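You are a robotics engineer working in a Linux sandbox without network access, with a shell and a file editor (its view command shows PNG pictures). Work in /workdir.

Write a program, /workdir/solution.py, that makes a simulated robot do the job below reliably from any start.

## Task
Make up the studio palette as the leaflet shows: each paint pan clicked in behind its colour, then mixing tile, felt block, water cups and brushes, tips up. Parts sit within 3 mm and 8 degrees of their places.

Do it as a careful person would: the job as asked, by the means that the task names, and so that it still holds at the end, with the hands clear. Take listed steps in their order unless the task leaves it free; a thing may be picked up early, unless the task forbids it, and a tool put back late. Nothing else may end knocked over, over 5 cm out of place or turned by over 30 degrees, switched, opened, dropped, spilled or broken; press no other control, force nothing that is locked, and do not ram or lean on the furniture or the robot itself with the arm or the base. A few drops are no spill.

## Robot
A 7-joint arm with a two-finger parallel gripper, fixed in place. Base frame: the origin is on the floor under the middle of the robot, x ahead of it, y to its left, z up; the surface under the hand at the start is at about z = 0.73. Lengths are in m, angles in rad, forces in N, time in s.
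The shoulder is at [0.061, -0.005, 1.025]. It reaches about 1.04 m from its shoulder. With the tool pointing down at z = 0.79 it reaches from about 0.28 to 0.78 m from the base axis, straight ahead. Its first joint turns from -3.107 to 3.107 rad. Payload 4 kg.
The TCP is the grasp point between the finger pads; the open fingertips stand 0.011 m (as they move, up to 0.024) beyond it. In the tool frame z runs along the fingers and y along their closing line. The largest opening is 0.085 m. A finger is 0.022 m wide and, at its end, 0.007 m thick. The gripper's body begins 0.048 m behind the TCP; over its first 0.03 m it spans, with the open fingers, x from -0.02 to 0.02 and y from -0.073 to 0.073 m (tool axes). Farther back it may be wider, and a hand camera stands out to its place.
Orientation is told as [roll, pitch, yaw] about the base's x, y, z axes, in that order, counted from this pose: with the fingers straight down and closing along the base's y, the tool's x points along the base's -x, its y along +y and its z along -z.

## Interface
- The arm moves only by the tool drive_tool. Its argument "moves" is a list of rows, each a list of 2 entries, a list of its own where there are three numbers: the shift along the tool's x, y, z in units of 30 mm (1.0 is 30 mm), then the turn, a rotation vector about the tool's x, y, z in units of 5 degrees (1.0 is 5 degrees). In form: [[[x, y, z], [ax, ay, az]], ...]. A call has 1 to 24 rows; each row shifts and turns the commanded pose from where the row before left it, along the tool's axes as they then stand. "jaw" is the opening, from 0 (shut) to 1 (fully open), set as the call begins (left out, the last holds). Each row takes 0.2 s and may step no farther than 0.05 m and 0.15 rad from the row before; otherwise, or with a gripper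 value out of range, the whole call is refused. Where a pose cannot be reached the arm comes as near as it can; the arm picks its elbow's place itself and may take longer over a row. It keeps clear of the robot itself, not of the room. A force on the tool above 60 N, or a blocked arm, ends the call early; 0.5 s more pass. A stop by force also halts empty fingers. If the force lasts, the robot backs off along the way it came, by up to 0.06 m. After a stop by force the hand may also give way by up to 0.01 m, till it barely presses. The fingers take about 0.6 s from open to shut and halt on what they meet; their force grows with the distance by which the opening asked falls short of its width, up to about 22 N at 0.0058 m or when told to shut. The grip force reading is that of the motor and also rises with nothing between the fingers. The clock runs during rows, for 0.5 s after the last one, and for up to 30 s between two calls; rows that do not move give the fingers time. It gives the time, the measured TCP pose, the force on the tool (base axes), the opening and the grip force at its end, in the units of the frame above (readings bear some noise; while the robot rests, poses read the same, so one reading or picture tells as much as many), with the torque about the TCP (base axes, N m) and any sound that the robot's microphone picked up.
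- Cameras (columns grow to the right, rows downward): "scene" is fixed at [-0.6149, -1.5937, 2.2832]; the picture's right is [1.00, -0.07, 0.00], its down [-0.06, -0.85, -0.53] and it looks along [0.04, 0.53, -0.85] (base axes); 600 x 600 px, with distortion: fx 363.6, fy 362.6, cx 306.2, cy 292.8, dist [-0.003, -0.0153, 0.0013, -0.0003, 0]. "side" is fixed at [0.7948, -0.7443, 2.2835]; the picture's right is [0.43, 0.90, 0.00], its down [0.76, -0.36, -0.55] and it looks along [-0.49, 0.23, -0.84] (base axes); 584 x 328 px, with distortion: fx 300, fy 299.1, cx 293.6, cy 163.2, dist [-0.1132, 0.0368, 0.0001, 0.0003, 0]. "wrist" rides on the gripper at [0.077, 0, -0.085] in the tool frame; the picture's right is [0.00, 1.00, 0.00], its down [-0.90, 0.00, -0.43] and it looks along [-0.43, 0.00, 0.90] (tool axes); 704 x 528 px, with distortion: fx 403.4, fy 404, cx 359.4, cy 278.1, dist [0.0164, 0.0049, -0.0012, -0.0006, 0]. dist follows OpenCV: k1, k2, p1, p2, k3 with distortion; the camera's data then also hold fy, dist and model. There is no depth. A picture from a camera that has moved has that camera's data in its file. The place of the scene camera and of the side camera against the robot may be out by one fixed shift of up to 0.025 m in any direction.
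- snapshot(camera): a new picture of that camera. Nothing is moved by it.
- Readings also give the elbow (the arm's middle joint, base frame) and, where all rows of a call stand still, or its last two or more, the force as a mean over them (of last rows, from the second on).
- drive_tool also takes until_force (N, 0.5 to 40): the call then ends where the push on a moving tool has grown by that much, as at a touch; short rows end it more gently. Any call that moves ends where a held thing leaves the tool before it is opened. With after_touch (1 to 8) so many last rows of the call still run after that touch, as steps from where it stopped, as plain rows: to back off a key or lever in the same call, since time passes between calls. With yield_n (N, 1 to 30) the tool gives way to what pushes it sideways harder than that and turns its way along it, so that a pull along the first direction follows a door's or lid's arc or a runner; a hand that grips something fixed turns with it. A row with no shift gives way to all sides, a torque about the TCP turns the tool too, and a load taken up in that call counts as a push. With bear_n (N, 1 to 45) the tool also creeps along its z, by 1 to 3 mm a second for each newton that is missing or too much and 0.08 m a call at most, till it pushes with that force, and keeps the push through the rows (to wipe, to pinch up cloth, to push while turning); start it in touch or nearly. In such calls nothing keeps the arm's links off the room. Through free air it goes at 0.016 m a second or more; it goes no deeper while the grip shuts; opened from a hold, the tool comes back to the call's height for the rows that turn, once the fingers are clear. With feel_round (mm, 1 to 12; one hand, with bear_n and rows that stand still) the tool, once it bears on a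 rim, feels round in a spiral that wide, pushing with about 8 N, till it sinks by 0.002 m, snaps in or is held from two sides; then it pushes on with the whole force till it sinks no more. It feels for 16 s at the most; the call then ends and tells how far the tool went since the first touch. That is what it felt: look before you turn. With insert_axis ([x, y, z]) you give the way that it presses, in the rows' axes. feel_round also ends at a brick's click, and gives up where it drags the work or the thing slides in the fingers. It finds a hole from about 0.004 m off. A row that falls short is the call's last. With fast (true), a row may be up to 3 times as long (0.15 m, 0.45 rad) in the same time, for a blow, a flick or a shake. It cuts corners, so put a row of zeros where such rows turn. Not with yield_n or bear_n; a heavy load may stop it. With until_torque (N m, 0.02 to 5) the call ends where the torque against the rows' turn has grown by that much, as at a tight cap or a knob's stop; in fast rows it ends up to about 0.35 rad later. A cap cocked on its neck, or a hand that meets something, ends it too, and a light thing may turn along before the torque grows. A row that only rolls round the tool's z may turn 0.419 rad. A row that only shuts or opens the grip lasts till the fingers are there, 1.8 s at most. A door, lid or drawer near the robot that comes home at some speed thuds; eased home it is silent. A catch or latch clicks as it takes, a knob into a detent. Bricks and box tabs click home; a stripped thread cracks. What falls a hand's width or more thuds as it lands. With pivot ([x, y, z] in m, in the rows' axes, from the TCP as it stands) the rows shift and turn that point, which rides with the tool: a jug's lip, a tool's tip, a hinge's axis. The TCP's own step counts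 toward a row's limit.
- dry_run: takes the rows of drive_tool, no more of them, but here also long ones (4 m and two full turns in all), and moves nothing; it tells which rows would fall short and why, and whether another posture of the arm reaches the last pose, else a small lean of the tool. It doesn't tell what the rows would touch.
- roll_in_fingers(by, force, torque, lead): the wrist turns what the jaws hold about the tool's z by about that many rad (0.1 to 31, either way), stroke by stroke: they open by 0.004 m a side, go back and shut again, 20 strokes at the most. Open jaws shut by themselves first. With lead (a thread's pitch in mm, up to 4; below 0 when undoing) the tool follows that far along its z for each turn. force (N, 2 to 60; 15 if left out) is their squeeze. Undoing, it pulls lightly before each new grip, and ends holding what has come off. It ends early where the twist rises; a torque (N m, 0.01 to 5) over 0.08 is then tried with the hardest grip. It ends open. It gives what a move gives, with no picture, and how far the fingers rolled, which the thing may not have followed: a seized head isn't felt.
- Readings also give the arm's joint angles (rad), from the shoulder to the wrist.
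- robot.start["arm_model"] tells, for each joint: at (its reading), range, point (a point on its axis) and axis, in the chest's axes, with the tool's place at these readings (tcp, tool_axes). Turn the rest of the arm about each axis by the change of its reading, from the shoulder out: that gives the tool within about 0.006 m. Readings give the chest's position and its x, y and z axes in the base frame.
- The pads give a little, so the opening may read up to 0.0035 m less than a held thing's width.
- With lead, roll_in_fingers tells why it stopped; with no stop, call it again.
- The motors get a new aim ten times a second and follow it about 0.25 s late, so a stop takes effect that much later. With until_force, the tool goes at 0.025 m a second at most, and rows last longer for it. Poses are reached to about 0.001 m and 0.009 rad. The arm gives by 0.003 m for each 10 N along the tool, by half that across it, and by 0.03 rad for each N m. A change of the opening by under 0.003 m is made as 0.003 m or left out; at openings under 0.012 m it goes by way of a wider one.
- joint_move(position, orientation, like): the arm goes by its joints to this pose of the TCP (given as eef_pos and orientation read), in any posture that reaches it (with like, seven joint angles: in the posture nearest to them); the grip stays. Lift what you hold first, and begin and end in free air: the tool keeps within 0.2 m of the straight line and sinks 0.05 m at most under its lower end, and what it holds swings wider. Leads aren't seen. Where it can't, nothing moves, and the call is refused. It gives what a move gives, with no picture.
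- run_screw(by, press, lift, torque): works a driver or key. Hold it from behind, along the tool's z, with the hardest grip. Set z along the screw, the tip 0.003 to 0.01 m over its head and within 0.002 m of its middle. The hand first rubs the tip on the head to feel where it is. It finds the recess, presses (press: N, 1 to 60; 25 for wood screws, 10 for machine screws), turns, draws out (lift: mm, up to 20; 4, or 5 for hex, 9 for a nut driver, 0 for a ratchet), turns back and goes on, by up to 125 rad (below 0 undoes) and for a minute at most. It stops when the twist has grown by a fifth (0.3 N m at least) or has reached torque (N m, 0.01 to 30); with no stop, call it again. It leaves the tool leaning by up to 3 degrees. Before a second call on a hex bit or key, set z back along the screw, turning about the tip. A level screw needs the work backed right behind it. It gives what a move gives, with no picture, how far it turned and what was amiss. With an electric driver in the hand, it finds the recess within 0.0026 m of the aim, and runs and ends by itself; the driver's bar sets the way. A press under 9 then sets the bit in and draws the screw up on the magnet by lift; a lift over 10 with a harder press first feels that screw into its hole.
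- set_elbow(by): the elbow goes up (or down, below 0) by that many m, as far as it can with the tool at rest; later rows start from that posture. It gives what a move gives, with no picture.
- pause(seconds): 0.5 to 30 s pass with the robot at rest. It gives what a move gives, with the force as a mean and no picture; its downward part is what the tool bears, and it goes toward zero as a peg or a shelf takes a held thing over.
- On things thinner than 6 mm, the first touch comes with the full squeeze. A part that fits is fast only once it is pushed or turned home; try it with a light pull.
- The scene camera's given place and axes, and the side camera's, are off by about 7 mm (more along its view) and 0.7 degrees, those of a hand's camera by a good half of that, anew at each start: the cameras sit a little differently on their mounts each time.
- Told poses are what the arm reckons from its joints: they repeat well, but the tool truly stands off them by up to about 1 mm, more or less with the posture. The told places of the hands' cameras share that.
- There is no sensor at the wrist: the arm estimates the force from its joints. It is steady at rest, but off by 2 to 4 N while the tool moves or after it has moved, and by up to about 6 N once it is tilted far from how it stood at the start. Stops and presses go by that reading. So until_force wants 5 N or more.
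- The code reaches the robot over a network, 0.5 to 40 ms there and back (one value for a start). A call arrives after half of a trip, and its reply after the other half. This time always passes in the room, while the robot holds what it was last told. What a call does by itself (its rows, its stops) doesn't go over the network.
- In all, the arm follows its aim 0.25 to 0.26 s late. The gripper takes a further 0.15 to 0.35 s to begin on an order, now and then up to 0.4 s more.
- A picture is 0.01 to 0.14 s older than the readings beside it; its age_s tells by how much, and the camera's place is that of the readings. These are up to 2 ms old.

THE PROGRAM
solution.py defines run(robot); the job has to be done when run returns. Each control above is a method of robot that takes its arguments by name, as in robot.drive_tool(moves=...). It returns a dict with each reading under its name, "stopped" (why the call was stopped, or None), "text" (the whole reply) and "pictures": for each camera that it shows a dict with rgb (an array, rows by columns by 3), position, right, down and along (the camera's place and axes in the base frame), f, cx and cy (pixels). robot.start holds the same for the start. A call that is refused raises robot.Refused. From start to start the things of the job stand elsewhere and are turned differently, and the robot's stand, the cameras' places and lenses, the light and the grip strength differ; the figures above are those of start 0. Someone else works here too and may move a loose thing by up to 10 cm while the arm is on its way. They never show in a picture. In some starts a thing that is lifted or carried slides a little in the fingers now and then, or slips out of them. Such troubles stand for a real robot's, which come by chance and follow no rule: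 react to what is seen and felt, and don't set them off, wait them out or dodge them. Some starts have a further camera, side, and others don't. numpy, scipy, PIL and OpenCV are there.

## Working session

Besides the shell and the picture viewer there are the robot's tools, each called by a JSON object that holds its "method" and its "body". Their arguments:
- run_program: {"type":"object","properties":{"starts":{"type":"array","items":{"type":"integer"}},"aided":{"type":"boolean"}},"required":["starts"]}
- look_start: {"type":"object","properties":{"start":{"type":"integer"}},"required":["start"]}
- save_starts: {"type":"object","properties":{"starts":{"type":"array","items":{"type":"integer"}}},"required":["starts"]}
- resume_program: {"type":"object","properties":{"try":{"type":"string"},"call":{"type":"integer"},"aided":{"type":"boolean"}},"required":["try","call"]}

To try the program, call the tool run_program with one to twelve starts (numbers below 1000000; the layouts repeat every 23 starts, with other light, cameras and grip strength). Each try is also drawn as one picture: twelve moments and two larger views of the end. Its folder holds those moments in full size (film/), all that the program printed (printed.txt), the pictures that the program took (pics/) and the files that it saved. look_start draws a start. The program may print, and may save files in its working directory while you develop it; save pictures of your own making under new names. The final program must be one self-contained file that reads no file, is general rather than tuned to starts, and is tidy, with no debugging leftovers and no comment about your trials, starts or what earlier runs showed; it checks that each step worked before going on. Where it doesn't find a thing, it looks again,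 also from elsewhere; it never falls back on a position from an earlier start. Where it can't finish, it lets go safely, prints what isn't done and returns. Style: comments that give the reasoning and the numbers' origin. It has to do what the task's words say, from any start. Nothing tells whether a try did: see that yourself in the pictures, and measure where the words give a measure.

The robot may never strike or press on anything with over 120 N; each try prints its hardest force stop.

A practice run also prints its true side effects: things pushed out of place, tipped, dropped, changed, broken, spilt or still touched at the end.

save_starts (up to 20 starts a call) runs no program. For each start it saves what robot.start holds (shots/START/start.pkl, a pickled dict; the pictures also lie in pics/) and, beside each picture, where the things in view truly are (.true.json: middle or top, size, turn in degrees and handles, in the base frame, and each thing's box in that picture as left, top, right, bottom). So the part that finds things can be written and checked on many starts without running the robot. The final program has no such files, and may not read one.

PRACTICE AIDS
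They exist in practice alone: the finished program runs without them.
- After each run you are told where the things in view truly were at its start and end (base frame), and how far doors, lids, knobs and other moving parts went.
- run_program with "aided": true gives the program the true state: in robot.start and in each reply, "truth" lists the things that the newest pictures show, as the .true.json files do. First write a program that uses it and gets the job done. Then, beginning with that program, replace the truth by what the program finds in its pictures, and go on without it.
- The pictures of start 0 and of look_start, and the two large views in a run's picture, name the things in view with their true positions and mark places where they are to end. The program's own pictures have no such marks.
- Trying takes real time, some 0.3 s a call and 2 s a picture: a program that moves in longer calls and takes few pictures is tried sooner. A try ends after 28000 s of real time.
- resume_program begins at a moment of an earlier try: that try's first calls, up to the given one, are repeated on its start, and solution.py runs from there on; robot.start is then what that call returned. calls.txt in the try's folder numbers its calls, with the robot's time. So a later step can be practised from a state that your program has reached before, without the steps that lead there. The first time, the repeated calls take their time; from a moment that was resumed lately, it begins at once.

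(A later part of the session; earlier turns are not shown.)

```bash
cd /workdir && cat src/g_bench.py
```

```text
# ---------------------------------------------------------------------------
# The bench: where things are, how to look at them, and how to get about without touching them

DESK = 0.73                             # as told; the palette is touched for the exact height
FLOORS = np.array([0, 4, 8]) * MM       # the desk, the pans' tray and the board of the other parts
HEADROOM = 26 * MM                      # over the palette's top; clears its holder and the brush rack
HIGH, LOW = 0.22, 0.18                  # heights of the TCP for looking; both pass over an unseen brush
SIDES = np.array([0, 80, 160]) * DEG    # turns of the hand for looking at one spot from all round
# Spots to look at, as (distance, bearing): together they cover the desk as far as the arm reaches.
LOOKOUTS = [distance * toward(bearing * DEG)[:2] for distance, bearing in (
    (0.57, 2), (0.67, 30), (0.64, -24), (0.46, -25), (0.46, 25), (0.7, 5), (0.6, 55), (0.6, -52))]


@dataclass(eq=False)
class Part:
    kind: Kind
    name: str
    seat: np.ndarray            # its foot when it is home, in the palette's frame
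    tone: np.ndarray = None     # a pan's colour, as its swatch has it
    frame: np.ndarray = None    # where it was last seen
    blocked: tuple = ()         # poses of the tool at which the fingers met something beside it
    lost: bool = True
    placed: bool = False
    clicked: bool = False

    def is_near(self, frame, distance):
        return self.frame is not None and norm(self.frame[:2, 3] - frame[:2, 3]) < distance


def kit_parts():
    """All parts in the leaflet's order. Each pocket lies right behind its swatch."""
    def part(kind, name, hole, yaw=0.0):
        return Part(kind, name, level_pose(hole - UP * kind.depth, yaw))

    def numbered(kind, holes, yaw=0.0):
        return [part(kind, f"{kind.name} {number}", hole, yaw) for number, hole in enumerate(holes, 1)]

    return (numbered(PAN, POCKETS, np.pi / 2) + [part(TILE, TILE.name, TILE_RECESS), part(FELT, FELT.name, FELT_RECESS)]
            + numbered(CUP, CUP_RECESSES) + numbered(BRUSH, BRUSH_HOLES))


class Bench:
    def __init__(self, robot):
        self.robot = robot
        self.arm = Arm(robot)
        self.mount = np.eye(4)
        self.depth_error = 24 * MM  # by how much the camera may sit off along its view
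        self.desk = DESK
        self.palette = None
        self.board = None
        self.parts = kit_parts()
        self.load = None        # the part in the hand
        self.grasp = None       # how it was taken
        self.held = None        # its pose in the tool's frame

    # -- what is where

    def frame_of(self, part):
        if part is self.load:
            return self.arm.tool @ self.held
        return self.palette @ part.seat if part.placed else part.frame

    def body_of(self, part):
        return put(self.frame_of(part), part.kind.corners())

    def others(self, part=None):
        """The parts that stand at known places, apart from this one and the one in the hand."""
        return [other for other in self.parts if not other.lost and other not in (part, self.load)]

    def plates(self):
        """The pose, size and edges of the board and of the palette, as far as they are known."""
        both = (self.board, BOARD_SIZE, BOARD_POINTS), (self.palette, PALETTE_SIZE, PALETTE_POINTS)
        return [plate for plate in both if plate[0] is not None]

    def obstacles(self, part=None):
        """Points on all that the hand has to keep clear of."""
        clouds = [np.zeros((0, 3))] + [put(frame, points) for frame, _, points in self.plates()]
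        for other in self.parts:
            if other.frame is not None and other not in (part, self.load):
                clouds.append(put(self.frame_of(other), other.kind.points()))
        return np.vstack(clouds)

    def on_palette(self, place):
        return is_over(self.palette, PALETTE_SIZE, place)

    def floor_under(self, points):
        heights = np.full(len(points), self.desk)
        for frame, size, _ in self.plates():
            heights[is_over(frame, size, points)] = frame[2, 3]
        return heights

    # -- getting about

    def is_clear(self, tool, opening, points):
        """Whether the hand and its load keep 8 mm from the points."""
        riders = [(tool, hand_boxes(opening))]
        if self.load:
            riders.append((tool @ self.held, self.load.kind.box()))
        return all(clearance(frame, boxes, points) > 8 * MM for frame, boxes in riders)

    def route(self, goal, opening):
        """The lowest clear way up, across and down to a pose; it may swing in toward the robot."""
        start, points = self.arm.aim, self.obstacles()
        corners = corners_of(hand_boxes(opening))
        if self.load:
            corners = np.vstack([corners, put(self.held, self.load.kind.corners())])
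        halfway = halfway_between(start, goal)
        inward = -unit(halfway[:3, 3] * [1, 1, 0])
        lowest = min((corners @ tool[2, :3]).min() for tool in (start, halfway, goal))
        first = max(self.desk + PALETTE_SIZE[2] + HEADROOM - lowest, start[2, 3], goal[2, 3])
        for height, swing in itertools.product(first + np.arange(12) * 15 * MM, (0, 0.05, 0.1)):
            way = [at_height(tool, height) for tool in (start, shifted(halfway, swing * inward), goal)]
            poses = [between(a, b, share) for a, b in zip(way, way[1:]) for share in np.linspace(0, 1, 12)]
            if all(self.is_clear(tool, opening, points) for tool in poses):
                break
        return way + [goal]

    def travel(self, goal, opening=None):
        """Rises first and sinks last, with a halt at both corners, which the arm would else cut."""
        arm = self.arm
        up, halfway, over, goal = self.route(goal, max(arm.opening, opening or 0))
        pace = 30 * MM if self.load else 45 * MM
        for goals, share, jaw in (([up], 0.5, None), ([halfway, over], 1, opening), ([goal], 0.5, None)):
            if arm.is_at(goals[-1], jaw):
                continue
            arrived = arm.move(*goals, pace=share * pace, rest=1, opening=jaw)
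            self.check_load()
            if not arrived:
                raise Trouble(f"the arm stopped on its way ({arm.stopped})")

    def check_load(self):
        """The pads give by up to 3.5 mm, so fingers that have shut further are empty."""
        arm, part = self.arm, self.load
        if part and (arm.opening < self.grasp.width - 4.5 * MM or "left the tool" in (arm.stopped or "")):
            part.frame, part.lost, self.load = self.frame_of(part), True, None
            raise Trouble(f"{part.name} is no longer between the fingers")

    # -- looking

    def look(self):
        picture = self.robot.snapshot(camera="wrist")["pictures"]["wrist"]
        return View(picture, self.mount, self.arm.tool, self.arm.opening)

    def look_at(self, place, height, turn=0.0):
        """A picture with the place about 15 degrees ahead of the camera, well clear of the fingers."""
        heading = bearing_of(place) - 15 * DEG - turn
        ahead = 0.077 - np.tan(15 * DEG) * (height + 0.085)
        spot = place[:2] + ahead * toward(heading)[:2]
        spot *= np.clip(norm(spot), 0.36, 0.7) / norm(spot)
        tool = hand_pose((*spot, self.desk + height), heading)
        while not self.is_clear(tool, 70 * MM, self.obstacles()):
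            tool = shifted(tool, UP * 20 * MM)
        self.travel(tool, None if self.load else 70 * MM)
        return self.look()

    def view_of(self, view, part, frame):
        """The view less the other parts that lie nearer to the camera than the part at this pose."""
        def distance(kind, at):
            return norm(view.eye_in(at) - kind.middle())

        return view.behind(self.body_of(other) for other in self.others(part)
                           if distance(other.kind, self.frame_of(other)) < distance(part.kind, frame))

    # -- the palette

    def fit_palette(self, view, guess, doubt):
        bodies = (put(guess @ part.seat, part.kind.corners()) if part.placed else self.body_of(part)
                  for part in self.parts if not part.lost)
        return fit_outline(palette_outline, guess, doubt, view.behind(bodies))

    def spot_palette(self, view):
        """The swatches repeat every 35 mm, so the search also answers one swatch to the side; the
        fit of the whole outline tells which answer is right. A search bears 6 mm of wrong height."""
        pattern, yaws = np.vstack([STRIP_EDGES, SWATCH_EDGES]), np.arange(-180, 180, 2) * DEG
        tops = self.desk + PALETTE_SIZE[2] + np.arange(-self.depth_error, self.depth_error + MM, 12 * MM)
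        fits = [self.fit_palette(view, guess, doubts(5, 5, 0.6, 3))
                for top in tops for guess, _ in search_plane(view, pattern, top, yaws, 2 * MM, 6)]
        return max(fits, key=lambda fit: fit.agreement * min(fit.in_view, 0.5), default=Fit(None, 0, 0))

    def find_palette(self):
        """Searches the desk. A palette seen from aside only counts after a look at its middle; the
        parts that are in it hide up to half of its outline."""
        places = LOOKOUTS if self.palette is None else [self.palette[:2, 3]] + LOOKOUTS
        for place in places:
            for _ in range(3):
                fit = self.spot_palette(self.look_at(place, LOW))
                if fit.agreement < 0.45:
                    break
                if fit.agreement > 0.75 and fit.in_view > 0.35 and norm(fit.frame[:2, 3] - place) < 0.08:
                    self.set_palette(fit.frame)
                    return
                place = fit.frame[:2, 3]
        raise Trouble("the palette is nowhere to be seen")

    def set_palette(self, frame):
        self.palette = level_pose((*frame[:2, 3], self.desk + PALETTE_SIZE[2]), yaw_of(frame))

    def track_palette(self, view):
        """The palette's pose as this very picture has it, or None if it has been moved away. A
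        middling fit has to beat those one swatch to either side, the more the poorer it is."""
        fit = self.fit_palette(view, self.palette, doubts(2, 1, 0.3, 0.7))
        if fit.agreement < 0.85:
            beside = [self.palette @ pose(side * POCKET_PITCH) for side in (-1, 1)]
            rivals = [self.fit_palette(view, guess, doubts(2, 1, 0.3, 0.7)).agreement for guess in beside]
            if fit.agreement < max(0.25, *rivals) + max(0, 0.75 - fit.agreement):
                return None
        self.set_palette(fit.frame)
        return fit.frame

    def calibrate(self):
        """Finds how the camera truly sits on the hand. The palette must stay put while the hand
        turns about over it; that leaves the height open, which one light touch settles."""
        for _ in range(4):
            self.find_palette()
            sightings = []
            for turn in SIDES[::-1]:
                view = self.look_at(self.palette[:2, 3], LOW, turn)
                sightings.append((view, self.spot_palette(view), 0.6 * MM))
            if not self.solve_mount(sightings, self.desk + PALETTE_SIZE[2], 4 * MM):
                continue
            top, view = self.touch_palette()
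            sightings.append((view, self.fit_palette(view, self.palette, doubts(3, 5, 0.6, 1)), 0.25 * MM))
            if self.solve_mount(sightings, top, 0.1 * MM):
                return
        raise Trouble("the views of the palette do not agree with each other")

    def touch_palette(self):
        """Feels the bare wood between pockets and cups; gives its height and a close picture."""
        arm, opening = self.arm, 14 * MM
        tips = put(self.palette, np.array([77, -23, 0]) * MM)
        heading = min(wrap(yaw_of(self.palette) + np.pi / 2), bearing_of(tips) - 5 * DEG)
        touching = hand_pose(tips + UP * finger_reach(opening), heading)
        self.travel(shifted(touching, UP * 30 * MM), opening)
        view = self.look()
        if arm.move(shifted(touching, -UP * 20 * MM), pace=2.2 * MM, until_force=6):
            raise Trouble("the fingers did not meet the palette")
        return arm.tool[2, 3] - finger_reach(arm.opening) + arm.force / ARM_STIFFNESS, view

    def solve_mount(self, sightings, top, top_doubt):
        """Fits the camera's offset and the palette's pose to (view, fit, doubt) sightings. Keeps
        them and gives True if the sightings agree."""
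        if any(fit.agreement < 0.6 for _, fit, _ in sightings):
            return False

        def misses(values):
            mount, palette = pose(values[:3], values[3:6]), level_pose(values[6:9], values[9])
            seen = [step_between(palette, view.told @ mount @ inv(view.camera) @ fit.frame)
                    / np.repeat([doubt, 2.5e-3], 3) for view, fit, doubt in sightings]
            # The mount is told to be off by about 4 mm, more along the view, and 0.4 degrees.
            return np.concatenate(seen + [values[:6] / [5e-3, 5e-3, 10e-3, 8e-3, 8e-3, 8e-3],
                                          [(values[8] - top) / top_doubt]])

        first = np.r_[np.zeros(6), self.palette[:3, 3], yaw_of(self.palette)]
        solved = least_squares(misses, first, x_scale=1e-3)
        if np.abs(solved.fun).max() > 6:
            return False
        self.mount, self.desk = pose(solved.x[:3], solved.x[3:6]), solved.x[8] - PALETTE_SIZE[2]
        self.palette, self.depth_error = level_pose(solved.x[6:9], solved.x[9]), 0.0
        return True

    def palette_views(self, spot):
        """Pictures of a spot of the palette from all round, each with the palette's pose in it."""
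        for turn in itertools.chain(SIDES, SIDES):
            view = self.look_at(put(self.palette, spot), HIGH, turn)
            palette = self.track_palette(view)
            if palette is None:
                self.find_palette()
            else:
                yield view, palette

    def read_swatches(self):
        pans = self.parts[:len(SWATCHES)]
        for view, palette in self.palette_views(np.mean(STRIPS, axis=0)):
            for pan, swatch in zip(pans, SWATCHES):
                colour = view.colour(palette @ pose(swatch), (18 * MM, 6 * MM))
                if pan.tone is None and colour is not None:
                    pan.tone = tone(as_paint(colour))
            if all(pan.tone is not None for pan in pans):
                return
        raise Trouble("the swatches cannot be made out")

    # -- the loose parts

    def floors_at(self, place, kind):
        """The heights at which a part may stand there: on the palette also in a recess or on a pan.
        A brush stands only in its rack or holder."""
        if self.on_palette(place):
            steps = [0] if kind is BRUSH else [0, -RECESS_DEPTH, PAN.size[2] - RECESS_DEPTH]
            return self.palette[2, 3] + np.array(steps)
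        return self.desk + (FLOORS[-1:] if kind is BRUSH else FLOORS)

    def outline_at(self, kind, frame):
        """What is sure to show of a part at this pose."""
        may_be_sunk = tilt_of(frame) < FALLEN and (kind is BRUSH or self.on_palette(frame[:3, 3]))
        return kind.sunk_outline() if may_be_sunk else kind.outline

    def taken(self):
        return [(part.kind, self.frame_of(part)) for part in self.others()]

    def sightings(self, view, kind, taken):
        """Sure fits of upright parts of a kind beside the palette; they are added to those taken."""
        rated = []
        for guess, score in upright_guesses(view, kind, self.desk + FLOORS[-1 if kind is BRUSH else 1]):
            if score + 1 > kind.sure and not self.on_palette(guess[:3, 3]):
                floors = [guess[2, 3]] if kind is PAN else self.floors_at(guess[:3, 3], kind)
                fit = best_of(fit_standing(view, kind, self.outline_at(kind, guess), guess, floor)
                              for floor in floors)
                if fit.in_view > 0.75 and score + fit.agreement > kind.sure:
                    rated.append((score + fit.agreement, fit.frame))
        found = []
        for _, frame in sorted(rated, key=lambda entry: -entry[0]):
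            if stands_free(kind, frame, taken):
                taken.append((kind, frame))
                found.append(frame)
        return found

    def survey(self, looks):
        """Takes the (place, height, turn) looks until no part is missing. The pans stand together
        and so do the rest, so the first look that shows only some of a group is followed by two
        more at that spot, from other sides."""
        lost, taken, looks = [part for part in self.parts if part.lost], self.taken(), list(looks)
        found = {kind: [] for kind in (TILE, CUP, FELT, BRUSH, PAN)}

        def missing(kind):
            return sum(part.kind is kind for part in lost) > len(found[kind])

        while looks and any(map(missing, found)):
            view = self.look_at(*looks.pop(0))
            for group in ([TILE, CUP, FELT, BRUSH], [PAN]):
                first = not any(found[kind] for kind in group)
                for kind in filter(missing, group):
                    found[kind] += [(frame, paint_tone(view, frame) if kind is PAN else None)
                                    for frame in self.sightings(view, kind, taken)]
                frames = [frame for kind in group for frame, _ in found[kind]]
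                if first and frames and any(map(missing, group)):
                    looks[:0] = [(np.mean(frames, axis=0)[:2, 3], HIGH, turn) for turn in SIDES[:2]]
        for kind, seen in found.items():
            self.identify([part for part in lost if part.kind is kind], seen)
        self.find_board()

    def may_be(self, part, colour):
        """False if the colour is plainly that of another swatch than the part's."""
        return colour is None or norm(part.tone - colour) < 1.6 * min(
            norm(pan.tone - colour) for pan in self.parts if pan.kind is PAN)

    def identify(self, parts, seen):
        """Shares out (pose, tone) sightings: by the least total difference in colour, and among
        parts that are alike by the least total way from where they were."""
        costs = np.zeros((len(parts), len(seen)))
        for (row, part), (column, (frame, colour)) in itertools.product(enumerate(parts), enumerate(seen)):
            if colour is not None:
                costs[row, column] = np.sum((part.tone - colour) ** 2)
            elif part.frame is not None:
                costs[row, column] = norm(frame[:2, 3] - part.frame[:2, 3])
        for row, column in zip(*linear_sum_assignment(costs)):
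            if self.may_be(parts[row], seen[column][1]):
                parts[row].frame, parts[row].lost = seen[column][0], False

    def find_board(self):
        """The board is known by the two brushes that stand in its rack."""
        feet = [part.frame[:3, 3] for part in self.others() if part.kind is BRUSH and not part.placed]
        if len(feet) == 2 and abs(norm(feet[0] - feet[1]) - RACK_PITCH) < 10 * MM:
            left, right = sorted(feet, key=bearing_of, reverse=True)
            self.board = level_pose((left + right) / 2, bearing_of(right - left)) @ pose(-RACK_TOP * [1, 1, 0])

    def is_likely(self, kind, frame, views):
        """An empty pocket has a pan's outline but lies deeper than a pan can, and the brush holder
        has a block's but is not white."""
        middle = put(frame, [kind.middle()])
        lowest = self.floor_under(middle)[0] + kind.size.min() / 2 - RECESS_DEPTH - 1.5 * MM
        colours = [(view.colour(pose(middle[0]), (10 * MM, 10 * MM)), view.whiteness.max()) for view in views]
        white = any(colour is not None and colour.min() > 0.55 * most for colour, most in colours)
        return (middle[0, 2] > lowest and (white or kind not in (TILE, FELT))
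                and stands_free(kind, frame, self.taken()))

    def fit_fallen(self, part, views):
        """The pose of a part, in any attitude, that fits all these pictures of one spot best."""
        kind, fits = part.kind, []
        floors = self.desk + FLOORS[1], self.palette[2, 3], self.palette[2, 3] + PAN.size[2] - RECESS_DEPTH
        for view, floor in itertools.product(views, floors):
            bodies = map(self.body_of, self.others())
            view = view.behind(body for body in bodies if body[:, 2].max() > floor + 3 * MM)
            guesses = [guess for guess, _ in upright_guesses(view, kind, floor)[:3]]
            fits += [fit_outline(self.outline_at(kind, guess), guess, doubts(6, 6, 10, 10),
                                 *(self.view_of(each, part, guess) for each in views), reach=10)
                     for guess in guesses + list(lying_guesses(view, kind, floor))]
        # Top and foot may look alike; the smaller turn from how it was last seen is the likelier.
        was_up = UP if part.frame is None else part.frame[:3, 2]
        fits.sort(key=lambda fit: -fit.agreement * min(2 * fit.in_view, 1) - 0.06 * fit.frame[:3, 2] @ was_up)
        return next((fit for fit in fits if self.is_likely(kind, fit.frame, views)), Fit(None, 0, 0))

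    def find_fallen(self, part, place):
        """Looks at a place from all round, and once more at the part if it lies off to the side."""
        for least_in_view in (0.75, 0.35):
            fit = self.fit_fallen(part, [self.look_at(place, LOW, turn) for turn in SIDES])
            if fit.agreement < 0.6:
                return
            if fit.agreement > 0.7 and fit.in_view > least_in_view:
                # The x of a round part is free, and is taken to point down.
                turn = bearing_of(-fit.frame[2]) if part.kind.round else 0
                part.frame, part.lost = fit.frame @ pose(turn=UP * turn), False
                return
            place = put(fit.frame, part.kind.middle())

    def find(self, part):
        """Looks for a lost part, and for others on the way: from all round where it was last seen,
        then all over the desk; each time for an upright part first."""
        last = self.palette[:2, 3] if part.frame is None else part.frame[:2, 3]
        if part.frame is not None:
            if self.on_palette(part.frame[:3, 3]):
                self.find_palette()
            spot = np.mean([other.frame[:2, 3] for other in self.parts
                            if other.lost and other.is_near(part.frame, 0.22)], axis=0)
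            self.survey((spot, LOW if turn else HIGH, turn) for turn in SIDES)
            if part.lost:
                self.find_fallen(part, last)
        if part.lost:
            self.survey((place, HIGH, turn) for turn in SIDES[:2] for place in LOOKOUTS[1:] + LOOKOUTS[:1])
        for place in sorted(LOOKOUTS, key=lambda place: norm(place - last))[:4]:
            if part.lost:
                self.find_fallen(part, place)
        if part.lost:
            raise Stuck(f"{part.name} is nowhere to be seen")
```

```bash
cd /workdir && cat src/h_job.py; cat tail_dev.py exp_drop.py
```

```text
# ---------------------------------------------------------------------------
# The job

TRIES = 8   # for each part; righting one that lies upside down takes three of them


@dataclass
class Grip:
    """One way to have the fingers round a part: by which turn of it, and how far open."""
    turn: np.ndarray
    opening: float
    cost: float


class Job(Bench):
    # -- planning

    def best_grips(self, part, frame, grasp, blocked=()):
        """The ways to hold a part that stands at a pose, the best first: with room all the way
        down, short of the arm's full stretch, and with the camera on the robot's side."""
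        kind, points, grips = part.kind, self.obstacles(part), []
        points = points[norm(points[:, :2] - frame[:2, 3], axis=1) < 0.25]
        for turn, gap in itertools.product(kind.turns() if grasp.turns else [np.eye(4)], (12 * MM, 4 * MM)):
            tool, opening = frame @ turn @ grasp.tool, grasp.width + gap
            twist = heading_of(tool) - bearing_of(tool[:3, 3])
            if not -205 * DEG < twist < 20 * DEG or abs(tool[2, 1]) > MOST_ROLL:
                continue
            stretch, boxes = self.arm.stretch(hover_pose(tool, kind, frame, 0)), hand_boxes(opening)
            corners = put(tool, corners_of(boxes))
            if stretch > 0.99 or np.any(corners[:, 2] < self.floor_under(corners) + 0.3 * MM):
                continue
            room = min(clearance(raised(tool, rise), boxes, points) for rise in np.arange(0, 0.1, 0.02))
            again = sum((tool[:3, 1] @ other[:3, 1]) ** 2 for other in blocked
                        if norm(tool[:2, 3] - other[:2, 3]) < 15 * MM)
            if room > 0.3 * MM:
                cost = (8 * max(0, 1 - room / (10 * MM)) ** 2 + (gap < 10 * MM) + 60 * max(0, stretch - 0.94)
                        + abs(twist + 25 * DEG) / (90 * DEG) + 10 * abs(tool[2, 1]) + 12 * again)
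                grips.append(Grip(turn, opening, cost))
        return sorted(grips, key=lambda grip: grip.cost)

    def can_visit(self, *tools):
        """Whether the arm can come down on these poses, one after the other."""
        way = []
        for before, tool in zip((self.arm.aim,) + tools, tools):
            over = shifted(tool, UP * 0.05)
            way += [shifted(halfway_between(before, tool), UP * 0.05), over, tool, over]
        return self.arm.can_follow(way)

    def plan(self, part, grasps):
        """The best grasp, with its grip for taking the part, by which it can also be put in."""
        plans, seat = [], self.palette @ part.seat
        for grasp in grasps:
            for take, leave in itertools.product(self.best_grips(part, part.frame, grasp, part.blocked)[:4],
                                                 self.best_grips(part, seat, grasp)[:4]):
                plans.append((grasp.cost + take.cost + leave.cost, grasp, take, leave))
        for _, grasp, take, leave in sorted(plans, key=lambda plan: plan[0])[:20]:
            if self.can_visit(part.frame @ take.turn @ grasp.tool, seat @ leave.turn @ grasp.tool):
                return grasp, take
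        return None

    def grip_at_seat(self, part, grasps):
        seat = self.palette @ part.seat
        for grasp in grasps:
            for grip in self.best_grips(part, seat, grasp)[:8]:
                if self.can_visit(seat @ grip.turn @ grasp.tool):
                    return seat @ grip.turn @ grasp.tool, grip
        raise Stuck(f"the hand has no way to the place of {part.name}")

    # -- taking

    def lose(self, part, why):
        """Where one part is astray its neighbours may be too, so they are all sought anew."""
        for other in self.parts:
            other.lost |= not other.placed and other.is_near(part.frame, 0.22)
        return Trouble(f"{part.name} {why}")

    def locate(self, view, part, guess):
        """The part's exact pose. If it stands level, its size in the picture tells on which floor."""
        kind, view = part.kind, self.view_of(view, part, guess)
        outline = self.outline_at(kind, guess)
        if tilt_of(guess) < 2 * DEG:
            rough = fit_outline(outline, guess, doubts(4, 2, 0.3, 5), view, reach=10).frame
            fits = [fit_standing(view, kind, outline, rough, floor)
                    for floor in self.floors_at(guess[:3, 3], kind)]
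            free = fit_outline(outline, best_of(fits).frame, doubts(5, 5, 0.2, 3), view, reach=3).frame
            fit = min(fits, key=lambda fit: abs(fit.frame[2, 3] - free[2, 3]))
        else:
            fit = fit_lying(view, kind, outline, guess)
        if fit.agreement < 0.8:
            tilted = fit_tilted(view, kind, outline, guess)
            fit = tilted if tilted.agreement > fit.agreement + 0.12 else fit
        if fit.agreement < 0.65 or fit.in_view < 0.35:
            raise self.lose(part, "is not where it was seen")
        if kind is PAN and tilt_of(fit.frame) < FALLEN and not self.may_be(part, paint_tone(view, fit.frame)):
            raise self.lose(part, "is not the pan that stands there")
        # The outline of a round part says nothing of its turn.
        return fit.frame @ pose(turn=UP * -step_between(guess, fit.frame)[5]) if kind.round else fit.frame

    def take(self, part, grasp, grip):
        """Looks at the part from just above, since it may have been moved, and grips it."""
        arm, kind, frame = self.arm, part.kind, part.frame @ grip.turn
        self.travel(hover_pose(frame @ grasp.tool, kind, frame), grip.opening)
        part.frame = self.locate(self.look(), part, frame)
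        tool = part.frame @ grasp.tool
        if not arm.move(hover_pose(tool, kind, part.frame, 24 * MM), tool, pace=5 * MM, until_force=8):
            # A touch in the last millimetres is the floor beside a part that is tilted or sunk.
            if arm.tool[2, 3] - tool[2, 3] > 4 * MM:
                part.blocked += (tool,)
                raise self.lose(part, "was not reached: the fingers met something on their way down")
            arm.ease_off()
        arm.set_opening(0)
        if abs(arm.opening - grasp.width) > 3.5 * MM:
            arm.set_opening(grip.opening)
            raise self.lose(part, "is not between the fingers")
        # The closing fingers have centred it between them.
        self.load, self.grasp, self.held = part, grasp, inv(arm.tool) @ part.frame
        self.held[1, 3] -= put(self.held, kind.middle())[1]
        part.blocked, part.clicked, arm.clicked = (), False, False

    def see_load(self, view):
        """Refits the part in the hand. The pads leave it free to slide and to pitch only. It counts
        as having done so if it now hangs lower, or if that fits much better."""
        pads = level_pose(UP * self.grasp.tips[2, 3], heading_of(self.grasp.tips))
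        outline, guess = riding(self.load.kind.outline, inv(pads)), self.frame_of(self.load) @ pads
        firm = fit_outline(outline, guess, doubts(1.2, 0.4, 0.6, 0.6), view)
        doubt = np.array([5 * MM, 1 * MM, 3 * MM, 0.01, 0.1, 0.01])
        drops = np.arange(0, self.load.kind.size[2] - self.grasp.tips[2, 3], 4 * MM)
        pitches, drops = ((0, -12, 12), drops[:6]) if firm.agreement < 0.85 else ((0,), drops[:3])
        slid = best_of(fit_outline(outline, guess @ pose(-UP * drop, (0, pitch * DEG, 0)), doubt, view)
                       for pitch, drop in itertools.product(pitches, drops))
        margin = 0 if slid.frame[2, 3] < guess[2, 3] - 1.5 * MM else 0.1
        fit = slid if slid.agreement > firm.agreement + margin else firm
        if fit.agreement < 0.6:
            raise Trouble(f"{self.load.name} cannot be made out between the fingers")
        self.held = inv(view.tool) @ fit.frame @ inv(pads)

    # -- putting down

    def let_go(self, opening):
        """Takes the strain off first, or the part would spring away as the fingers open. A brush
        tips at the least push, so it has to hang free by more than the 1 mm that poses may be off."""
        self.arm.ease_off(1.2 * MM if self.load.kind is BRUSH else 0.4 * MM)
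        self.check_load()
        part, part.frame, self.load = self.load, self.frame_of(self.load), None
        self.arm.set_opening(opening)

    def set_down(self, tool):
        """Lowers the load by touch at this pose of the tool. It has to be looked for afterwards."""
        part = self.load
        self.travel(shifted(tool, UP * (RACK_TOP[2] + 6 * MM)))
        self.arm.move(shifted(tool, -UP * 10 * MM), pace=2 * MM, until_force=6)
        self.check_load()
        self.let_go(self.grasp.width + 10 * MM)
        part.lost = True

    def put_back(self):
        if self.load:
            self.set_down(self.load.frame @ inv(self.held))

    def clearing(self, part):
        """A spot on the bare desk between the robot and the kit, with 8 cm of room if there is one."""
        points = self.obstacles(part)[:, :2]
        spots = [0.4 * toward(bearing * DEG) + UP * self.desk for bearing in (0, -10, 10, -20, 20)]
        return max(spots, key=lambda spot: min(norm(points - spot[:2], axis=1).min(), 0.08))

    def set_out(self, part):
        """Carries a part that lies badly to the clearing. There the hand leans over, which stands it
        on an edge from where it drops onto its foot; one that is upside down needs that twice. A
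        brush is only laid out with its tip to the right, to be taken aslant."""
        kind, spot, plans = part.kind, self.clearing(part), []
        for grasp in loose_grasps(kind, part.frame):
            # The last joint cannot head the hand to the left, so that case goes in two steps.
            backward = kind is BRUSH and grasp.tips[2, 0] > 0
            heading = bearing_of(spot) - (0 if backward else np.pi / 2)
            # The camera lets the hand lean less toward its side than away from it.
            poses = [hand_pose(spot, heading, lean * DEG) @ inv(grasp.tips) for lean in range(-50, 41, 2)]
            aim = np.pi / 2 if kind is BRUSH else 0
            there = min(poses, key=lambda at: abs(tilt_of(at) - aim) + 0.1 * (np.pi - tilt_of(at @ grasp.tips)))
            there = shifted(there, UP * (spot[2] - put(there, kind.corners())[:, 2].min()))
            for grip in self.best_grips(part, part.frame, grasp, part.blocked)[:1]:
                cost = grasp.cost + grip.cost + abs(tilt_of(there) - aim) / (6 * DEG) + 4 * backward
                plans.append((cost, grasp, grip, there @ grasp.tool))
        for _, grasp, grip, tool in sorted(plans, key=lambda plan: plan[0])[:20]:
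            if self.can_visit(part.frame @ grasp.tool, tool):
                self.take(part, grasp, grip)
                self.set_down(tool)
                return
        raise Stuck(f"the hand has no way to {part.name} where it lies")

    # -- putting in

    def look_over_seat(self, part, grasps):
        """Hovers over the part's place, which moves if the palette does. Gives the picture, the
        place as that picture has it, and the grip."""
        for _ in range(3):
            tool, grip = self.grip_at_seat(part, grasps)
            seat = self.palette @ part.seat @ grip.turn
            if self.load:
                self.travel(shifted(seat @ inv(self.held), UP * (part.kind.depth + HEADROOM)))
            else:
                self.travel(hover_pose(tool, part.kind, seat), grip.opening)
            view = self.look()
            palette = self.track_palette(view)
            if palette is not None:
                seat = palette @ part.seat @ grip.turn
                return view, level_pose(seat[:3, 3], yaw_of(seat)), grip
            self.find_palette()
        raise Trouble(f"the palette cannot be made out at the place of {part.name}")

    def fit_seated(self, view, part, seat):
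        """The part's fit near its place, and whether it is home. It is if no corner of its foot is
        up on the rim, and if neither a shift nor a lean puts it near the 3 mm that the task allows."""
        kind, view = part.kind, self.view_of(view, part, seat)

        def is_home(fit):
            there = inv(seat) @ fit.frame
            foot = put(there, kind.corners()[::2])[:, 2] / kind.depth
            return (fit.agreement > 0.65 and fit.in_view > (0.25 if kind is BRUSH else 0.5)
                    and -0.3 < foot.mean() and foot.max() < 0.7 and abs(yaw_of(there)) < 8 * DEG
                    and norm(there[:2, 3]) < 3 * MM and tilt_of(there) * kind.middle()[2] < 1.8 * MM)

        fit = fit_outline(kind.sunk_outline(), seat, doubts(1, 1.2, 1, 2), view)
        if fit.agreement < 0.8 or not is_home(fit):
            tilted = fit_tilted(view, kind, kind.sunk_outline(), seat)
            fit = tilted if tilted.agreement > fit.agreement + 0.08 else fit
        return fit, is_home(fit)

    def check_seat(self, part, grasps):
        """Whether the part is home, by a look from close above. Notes where it is if that shows."""
        view, seat, _ = self.look_over_seat(part, grasps)
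        fit, home = self.fit_seated(view, part, seat)
        part.lost = not home and (fit.agreement < 0.75 or fit.frame[2, 3] < seat[2, 3] - 2.6 * MM)
        if not part.lost:
            part.frame = fit.frame
        return home

    def lower_into(self, seat):
        """Lowers the load into a recess and tells whether it went in. A pocket leaves less than
        0.5 mm on each side, which is about the arm's scatter, so the load may have to feel its way."""
        arm, part, depth = self.arm, self.load, self.load.kind.depth
        home = seat @ inv(self.held)

        def over_rim():
            self.check_load()
            return self.frame_of(part)[2, 3] - seat[2, 3] - depth

        if arm.move(*(shifted(home, UP * (depth + gap)) for gap in (8 * MM, 3 * MM)), pace=5 * MM, until_force=8):
            arm.move(shifted(home, -UP * 5 * MM), pace=1.3 * MM, until_force=6)
        # Rounded edges let it sink by up to 2 mm while it still rests on the rim.
        if -3.2 * MM < over_rim() < 4 * MM:
            arm.feel_round()
            # The spiral ends off the middle, which would leave a brush leaning in its hole.
            if part.kind is BRUSH:
                arm.move(at_height(home, arm.tool[2, 3] + 0.4 * MM), pace=1.3 * MM)
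        if over_rim() < -3.2 * MM:
            return True
        # It may have slid in the fingers, so the picture has the last word.
        view = self.look()
        palette = self.track_palette(view)
        return palette is not None and self.fit_seated(view, part, palette @ part.seat)[1]

    def insert(self, part):
        """Carries the load to its place and puts it in. Part and palette are measured in the same
        picture, so the camera's errors cancel."""
        for _ in range(4):
            view, seat, grip = self.look_over_seat(part, [self.grasp])
            self.see_load(view)
            if self.lower_into(seat):
                self.let_go(grip.opening)
                return
        raise Trouble(f"{part.name} does not go into its place")

    def click_in(self, part):
        """Presses a pan home with the shut fingers, which unlike a grip cannot pull it out again.
        Push fits want up to 24 N, and the arm gives 0.55 mm for each."""
        arm = self.arm
        for _ in range(2):
            tool, _ = self.grip_at_seat(part, [Grasp(hand_pose(UP * PAN.size[2]), 0.0)])
            self.travel(shifted(tool, UP * 6 * MM), 0.0)
            arm.move(shifted(tool, -UP * 20 * MM), pace=1.5 * MM, until_force=27)
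            if arm.clicked:
                return
        raise Trouble(f"{part.name} did not click")

    def bring_home(self, part):
        """Does the next step for a part that is not home, and tells whether it is now."""
        if tilt_of(part.frame) < FALLEN:
            grasps = list(upright_grasps(part.kind))
            self.grip_at_seat(part, grasps)
        else:
            grasps = [ASLANT] if part.kind is BRUSH else []
        plan = self.plan(part, grasps)
        if plan is None:
            self.set_out(part)
            return False
        self.take(part, *plan)
        self.insert(part)
        return self.check_seat(part, [self.grasp])

    def put_in(self, part):
        """A lost part that was last seen over its place may well have dropped into it."""
        self.put_back()
        home = (part.lost and part.is_near(self.palette @ part.seat, 25 * MM)
                and self.check_seat(part, list(upright_grasps(part.kind))))
        if not home:
            if part.lost:
                self.find(part)
            if not self.bring_home(part):
                raise Trouble(f"{part.name} is not in its place yet")
        if part.kind is PAN and not part.clicked:
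            self.click_in(part)
            part.clicked = True
        part.placed = True

    def put_all_in(self, parts):
        """A part that went astray is seen to at once. One that is stuck waits for the others, which
        may be in the way, and uses up half of its tries."""
        queue = [(part, TRIES) for part in parts]
        while queue:
            part, tries = queue.pop(0)
            try:
                self.put_in(part)
            except (Trouble, self.robot.Refused) as trouble:
                print(f"Note: {trouble}")
                place, cost = (len(queue), TRIES // 2) if isinstance(trouble, Stuck) else (0, 1)
                if tries > cost:
                    queue.insert(place, (part, tries - cost))

    def inspect(self):
        """Looks the palette over. A part that no picture shows at home has to be seen to again."""
        doubtful = [part for part in self.parts if part.placed]
        for view, palette in itertools.islice(self.palette_views(np.zeros(3)), len(SIDES)):
            doubtful = [part for part in doubtful if not self.fit_seated(view, part, palette @ part.seat)[1]]
            if not doubtful:
                break
        for part in doubtful:
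            part.frame, part.placed, part.lost = self.frame_of(part), False, True

    def work(self):
        self.arm.take_posture()
        self.calibrate()
        self.read_swatches()
        for last_round in (False, True):
            for kind in (PAN, TILE, FELT, CUP, BRUSH):
                self.put_all_in([part for part in self.parts if part.kind is kind and not part.placed])
            if not last_round:
                self.put_back()
                self.inspect()

    def withdraw(self):
        """Puts down what is still held and raises the open hand clear of everything."""
        self.put_back()
        self.travel(at_height(self.arm.aim, self.desk + HIGH + 0.03), 70 * MM)


def run(robot):
    job = Job(robot)
    for step in (job.work, job.withdraw):
        try:
            step()
        except (Trouble, robot.Refused) as trouble:
            print(f"Stopped: {trouble}")
    undone = [part.name for part in job.parts if not part.placed]
    print("Not done: " + ", ".join(undone) if undone else "The palette is made up.")
# ---- development hooks
import pickle, time, traceback
LOG=open('trace.txt','w'); VIEWS=[]; T0=time.time(); J={}
def tr(*a): print(*a,file=LOG,flush=True)
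def r1(x,k=1e3,d=1): return np.round(np.asarray(x,float)*k,d).tolist()
class Spy:
    def __init__(s,r): s._r=r; s.n=0; s.start=r.start; s.Refused=r.Refused; s.truth=r.start.get('truth'); s.t=0
    def __getattr__(s,name):
        f=getattr(s._r,name)
        def g(**kw):
            s.n+=1; r=f(**kw)
            if name=='snapshot': s.truth=r.get('truth'); return r
            if name=='dry_run':
                if 'short' in r['text']: tr(f'  #{s.n} dry',r['text'][:160].replace('\n',' '))
                return r
            s.t=r['time_s']; heard=[l for l in r['text'].split('\n') if 'heard' in l]
            tr(f"  #{s.n} t{r['time_s']} {name[:5]} {len(kw.get('moves',[]))}",{k:(round(v,2) if isinstance(v,float) else v) for k,v in kw.items() if k in('jaw','until_force','bear_n','feel_round')},r1(r['eef_pos']),r1(r['orientation'],1/DEG),'F',r['ft_force'],'w',r1(r['grip_width']),r['gripper_force'],'j',r1([r['joint angles'][i] for i in (2,3,5,6)],1,2),(r['stopped'] or '').replace('the force on the tool changed by as much as was asked','touch').split('; the commanded')[0][:120],*heard,*[l for l in r['text'].split('\n') if 'reach' in l])
            return r
        return g
def safe(f,*a,**k):
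    try: f(*a,**k)
    except Exception: tr('HOOKFAIL',traceback.format_exc()[-300:])
def hook(cls,name,before=None,after=None):
    f=getattr(cls,name)
    def g(self,*a,**k):
        if before: safe(before,self,*a,**k)
        r=f(self,*a,**k)
        if after: safe(after,self,r,*a,**k)
        return r
    setattr(cls,name,g)
def fr(F): return None if F is None else (r1(F[:3,3]),r1(yaw_of(F),1/DEG),r1(tilt_of(F),1/DEG))
_fit=fit_outline
LAST={'all':[]}
def fit_outline(outline,guess,doubt,*a,**k):
    f=_fit(outline,guess,doubt,*a,**k); LAST['f']=f; LAST['g']=guess; LAST['all'].append(round(float(f.agreement),2)); return f
def lastfit():
    if 'f' not in LAST: return ''
    f=LAST['f']; return f"d={r1(step_between(LAST['g'],f.frame))} ag {f.agreement:.2f} iv {f.in_view:.2f}"
def on_look(s,v):
    VIEWS.append(dict(n=s.robot.n,tool=v.tool,opening=s.arm.opening,mount=s.mount,palette=s.palette,desk=s.desk,board=s.board,load=s.load and s.load.name,held=s.held,grasp=s.grasp and (s.grasp.tips,s.grasp.width),truth=s.robot.truth,parts=[(p.frame,p.lost,p.placed,p.tone) for p in s.parts]))
    tr(f'  #{s.robot.n} PICTURE')
def near_truth(s,F):
    T=[t for t in (s.robot.truth or []) if 'palette' not in t['name'] and 'stand' not in t['name']]
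    if not T or F is None: return ''
    t=min(T,key=lambda t:norm(np.array(t['centre'][:2])-F[:2,3])); return f"TRUE {t['name']} {t['centre']} {t['yaw']} {t.get('tilt')} {t.get('foot_top_z')}"
def mark(s,*a,**k): J['n']=len(LAST['all']); J['held']=s.held
def since(): return LAST['all'][J['n']:]
hook(Bench,'look',after=on_look)
hook(Bench,'spot_palette',after=lambda s,f,v:tr('spot_palette',fr(f.frame),round(f.agreement,2),round(f.in_view,2)))
hook(Bench,'solve_mount',after=lambda s,r,S,top,d:tr('mount',r,r1(step_between(np.eye(4),s.mount)),'top',r1(top),fr(s.palette),[r1(step_between(s.palette,v.told@s.mount@inv(v.camera)@f.frame)) for v,f,_ in S if f.frame is not None]))
hook(Bench,'track_palette',before=mark,after=lambda s,r,v:tr('track',r is not None,since(),fr(r)))
def on_survey_b(s,*a): J['lost']=[p for p in s.parts if p.lost]; tr('survey for',len(J['lost']))
hook(Bench,'survey',before=on_survey_b,after=lambda s,r,*a:[tr('part',p.name,'LOST' if p.lost else 'ok',fr(p.frame),near_truth(s,p.frame)) for p in J['lost']])
hook(Bench,'find_fallen',before=mark,after=lambda s,r,p,v:tr('fallen',p.name,p.lost,fr(p.frame),sorted(since())[::-1][:6],near_truth(s,p.frame)))
hook(Job,'put_in',before=lambda s,p:tr('=====',p.name,f'real {time.time()-T0:.0f}s'))
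hook(Job,'inspect',before=lambda s:tr('===== inspect real'),after=lambda s,r:tr('doubtful',[p.name for p in s.parts if not p.placed]))
hook(Job,'set_out',before=lambda s,p:tr('set_out',p.name,fr(p.frame)))
hook(Job,'plan',after=lambda s,r,p,g:tr('plan',r and ('lean',r1(np.pi-tilt_of(r[0].tips),1/DEG),'w',r1(r[0].width),'turn',r1(yaw_of(r[1].turn),1/DEG),r1(r[1].opening),r1(r[1].cost,1))))
hook(Job,'locate',before=mark,after=lambda s,r,v,p,g:tr('locate',fr(r),'moved',r1(step_between(g,r)),since(),near_truth(s,r)))
hook(Job,'see_load',before=mark,after=lambda s,r,*a:tr('see_load',r1(step_between(J['held'],s.held)),since(),near_truth(s,s.frame_of(s.load))))
def on_seated(s,r,v,p,seat):
    f,h=r; off=put(f.frame,p.kind.middle())-put(seat,p.kind.middle())
    tr('seated',h,p.name,f'ag {f.agreement:.2f} iv {f.in_view:.2f} off',r1([norm(off[:2]),off[2]]),'turn',r1(norm(step_between(seat,f.frame)[3:]),1/DEG),near_truth(s,seat))
hook(Job,'fit_seated',after=on_seated)
def on_check(s):
    if s.load and s.palette is not None and s.on_palette(s.frame_of(s.load)[:3,3]) and s.arm.stopped:
        tr('contact foot rel seat',r1(put(inv(s.palette),s.frame_of(s.load)[:3,3])-s.load.seat[:3,3],1e3,2))
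hook(Bench,'check_load',before=on_check)
_ti=Trouble.__init__
def ti(s,m): _ti(s,m); tr('TROUBLE',m,lastfit(),LAST['all'][-16:])
Trouble.__init__=ti
_run=run
def run(robot):
    try: _run(Spy(robot))
    finally:
        pickle.dump(VIEWS,open('views.pkl','wb')); tr(f'end real {time.time()-T0:.0f}s'); LOG.close()
import random
RNG=random.Random(); DROPPED=set(); _move=Arm.move
P_DROP={'paint pan':0.3}
_print=print
def print(*a,**k):
    if k or not str(a[0]).startswith('Note'): _print(*a,**k)
hook(Job,'insert',before=lambda s,p:J.update(job=s,carry=True))
def move(arm,*goals,**k):
    part=J.get('carry') and J['job'].load
    if part and len(goals)==2 and k.get('rest')==1:
        J['carry']=False
        if part.name not in DROPPED and (DROPPED.add(part.name) or RNG.random()<P_DROP.get(part.kind.name,0.6)):
            rows=arm.rows(arm.aim,goals,k['pace'],0.13); n=RNG.randint(0,max(0,len(rows)-3))
            if n: arm.read(arm.robot.drive_tool(moves=rows[:n]))
            arm.read(arm.robot.drive_tool(moves=rows[n:n+3],jaw=float((arm.opening+12*MM)/(85*MM))))
            arm.read(arm.robot.drive_tool(moves=[arm.STILL]*2,jaw=0.0))
            arm.stopped='the held thing left the tool'; arm.follow(goals[-1]); tr('DROP',part.name,n,len(rows))
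            return False
    return _move(arm,*goals,**k)
Arm.move=move
```

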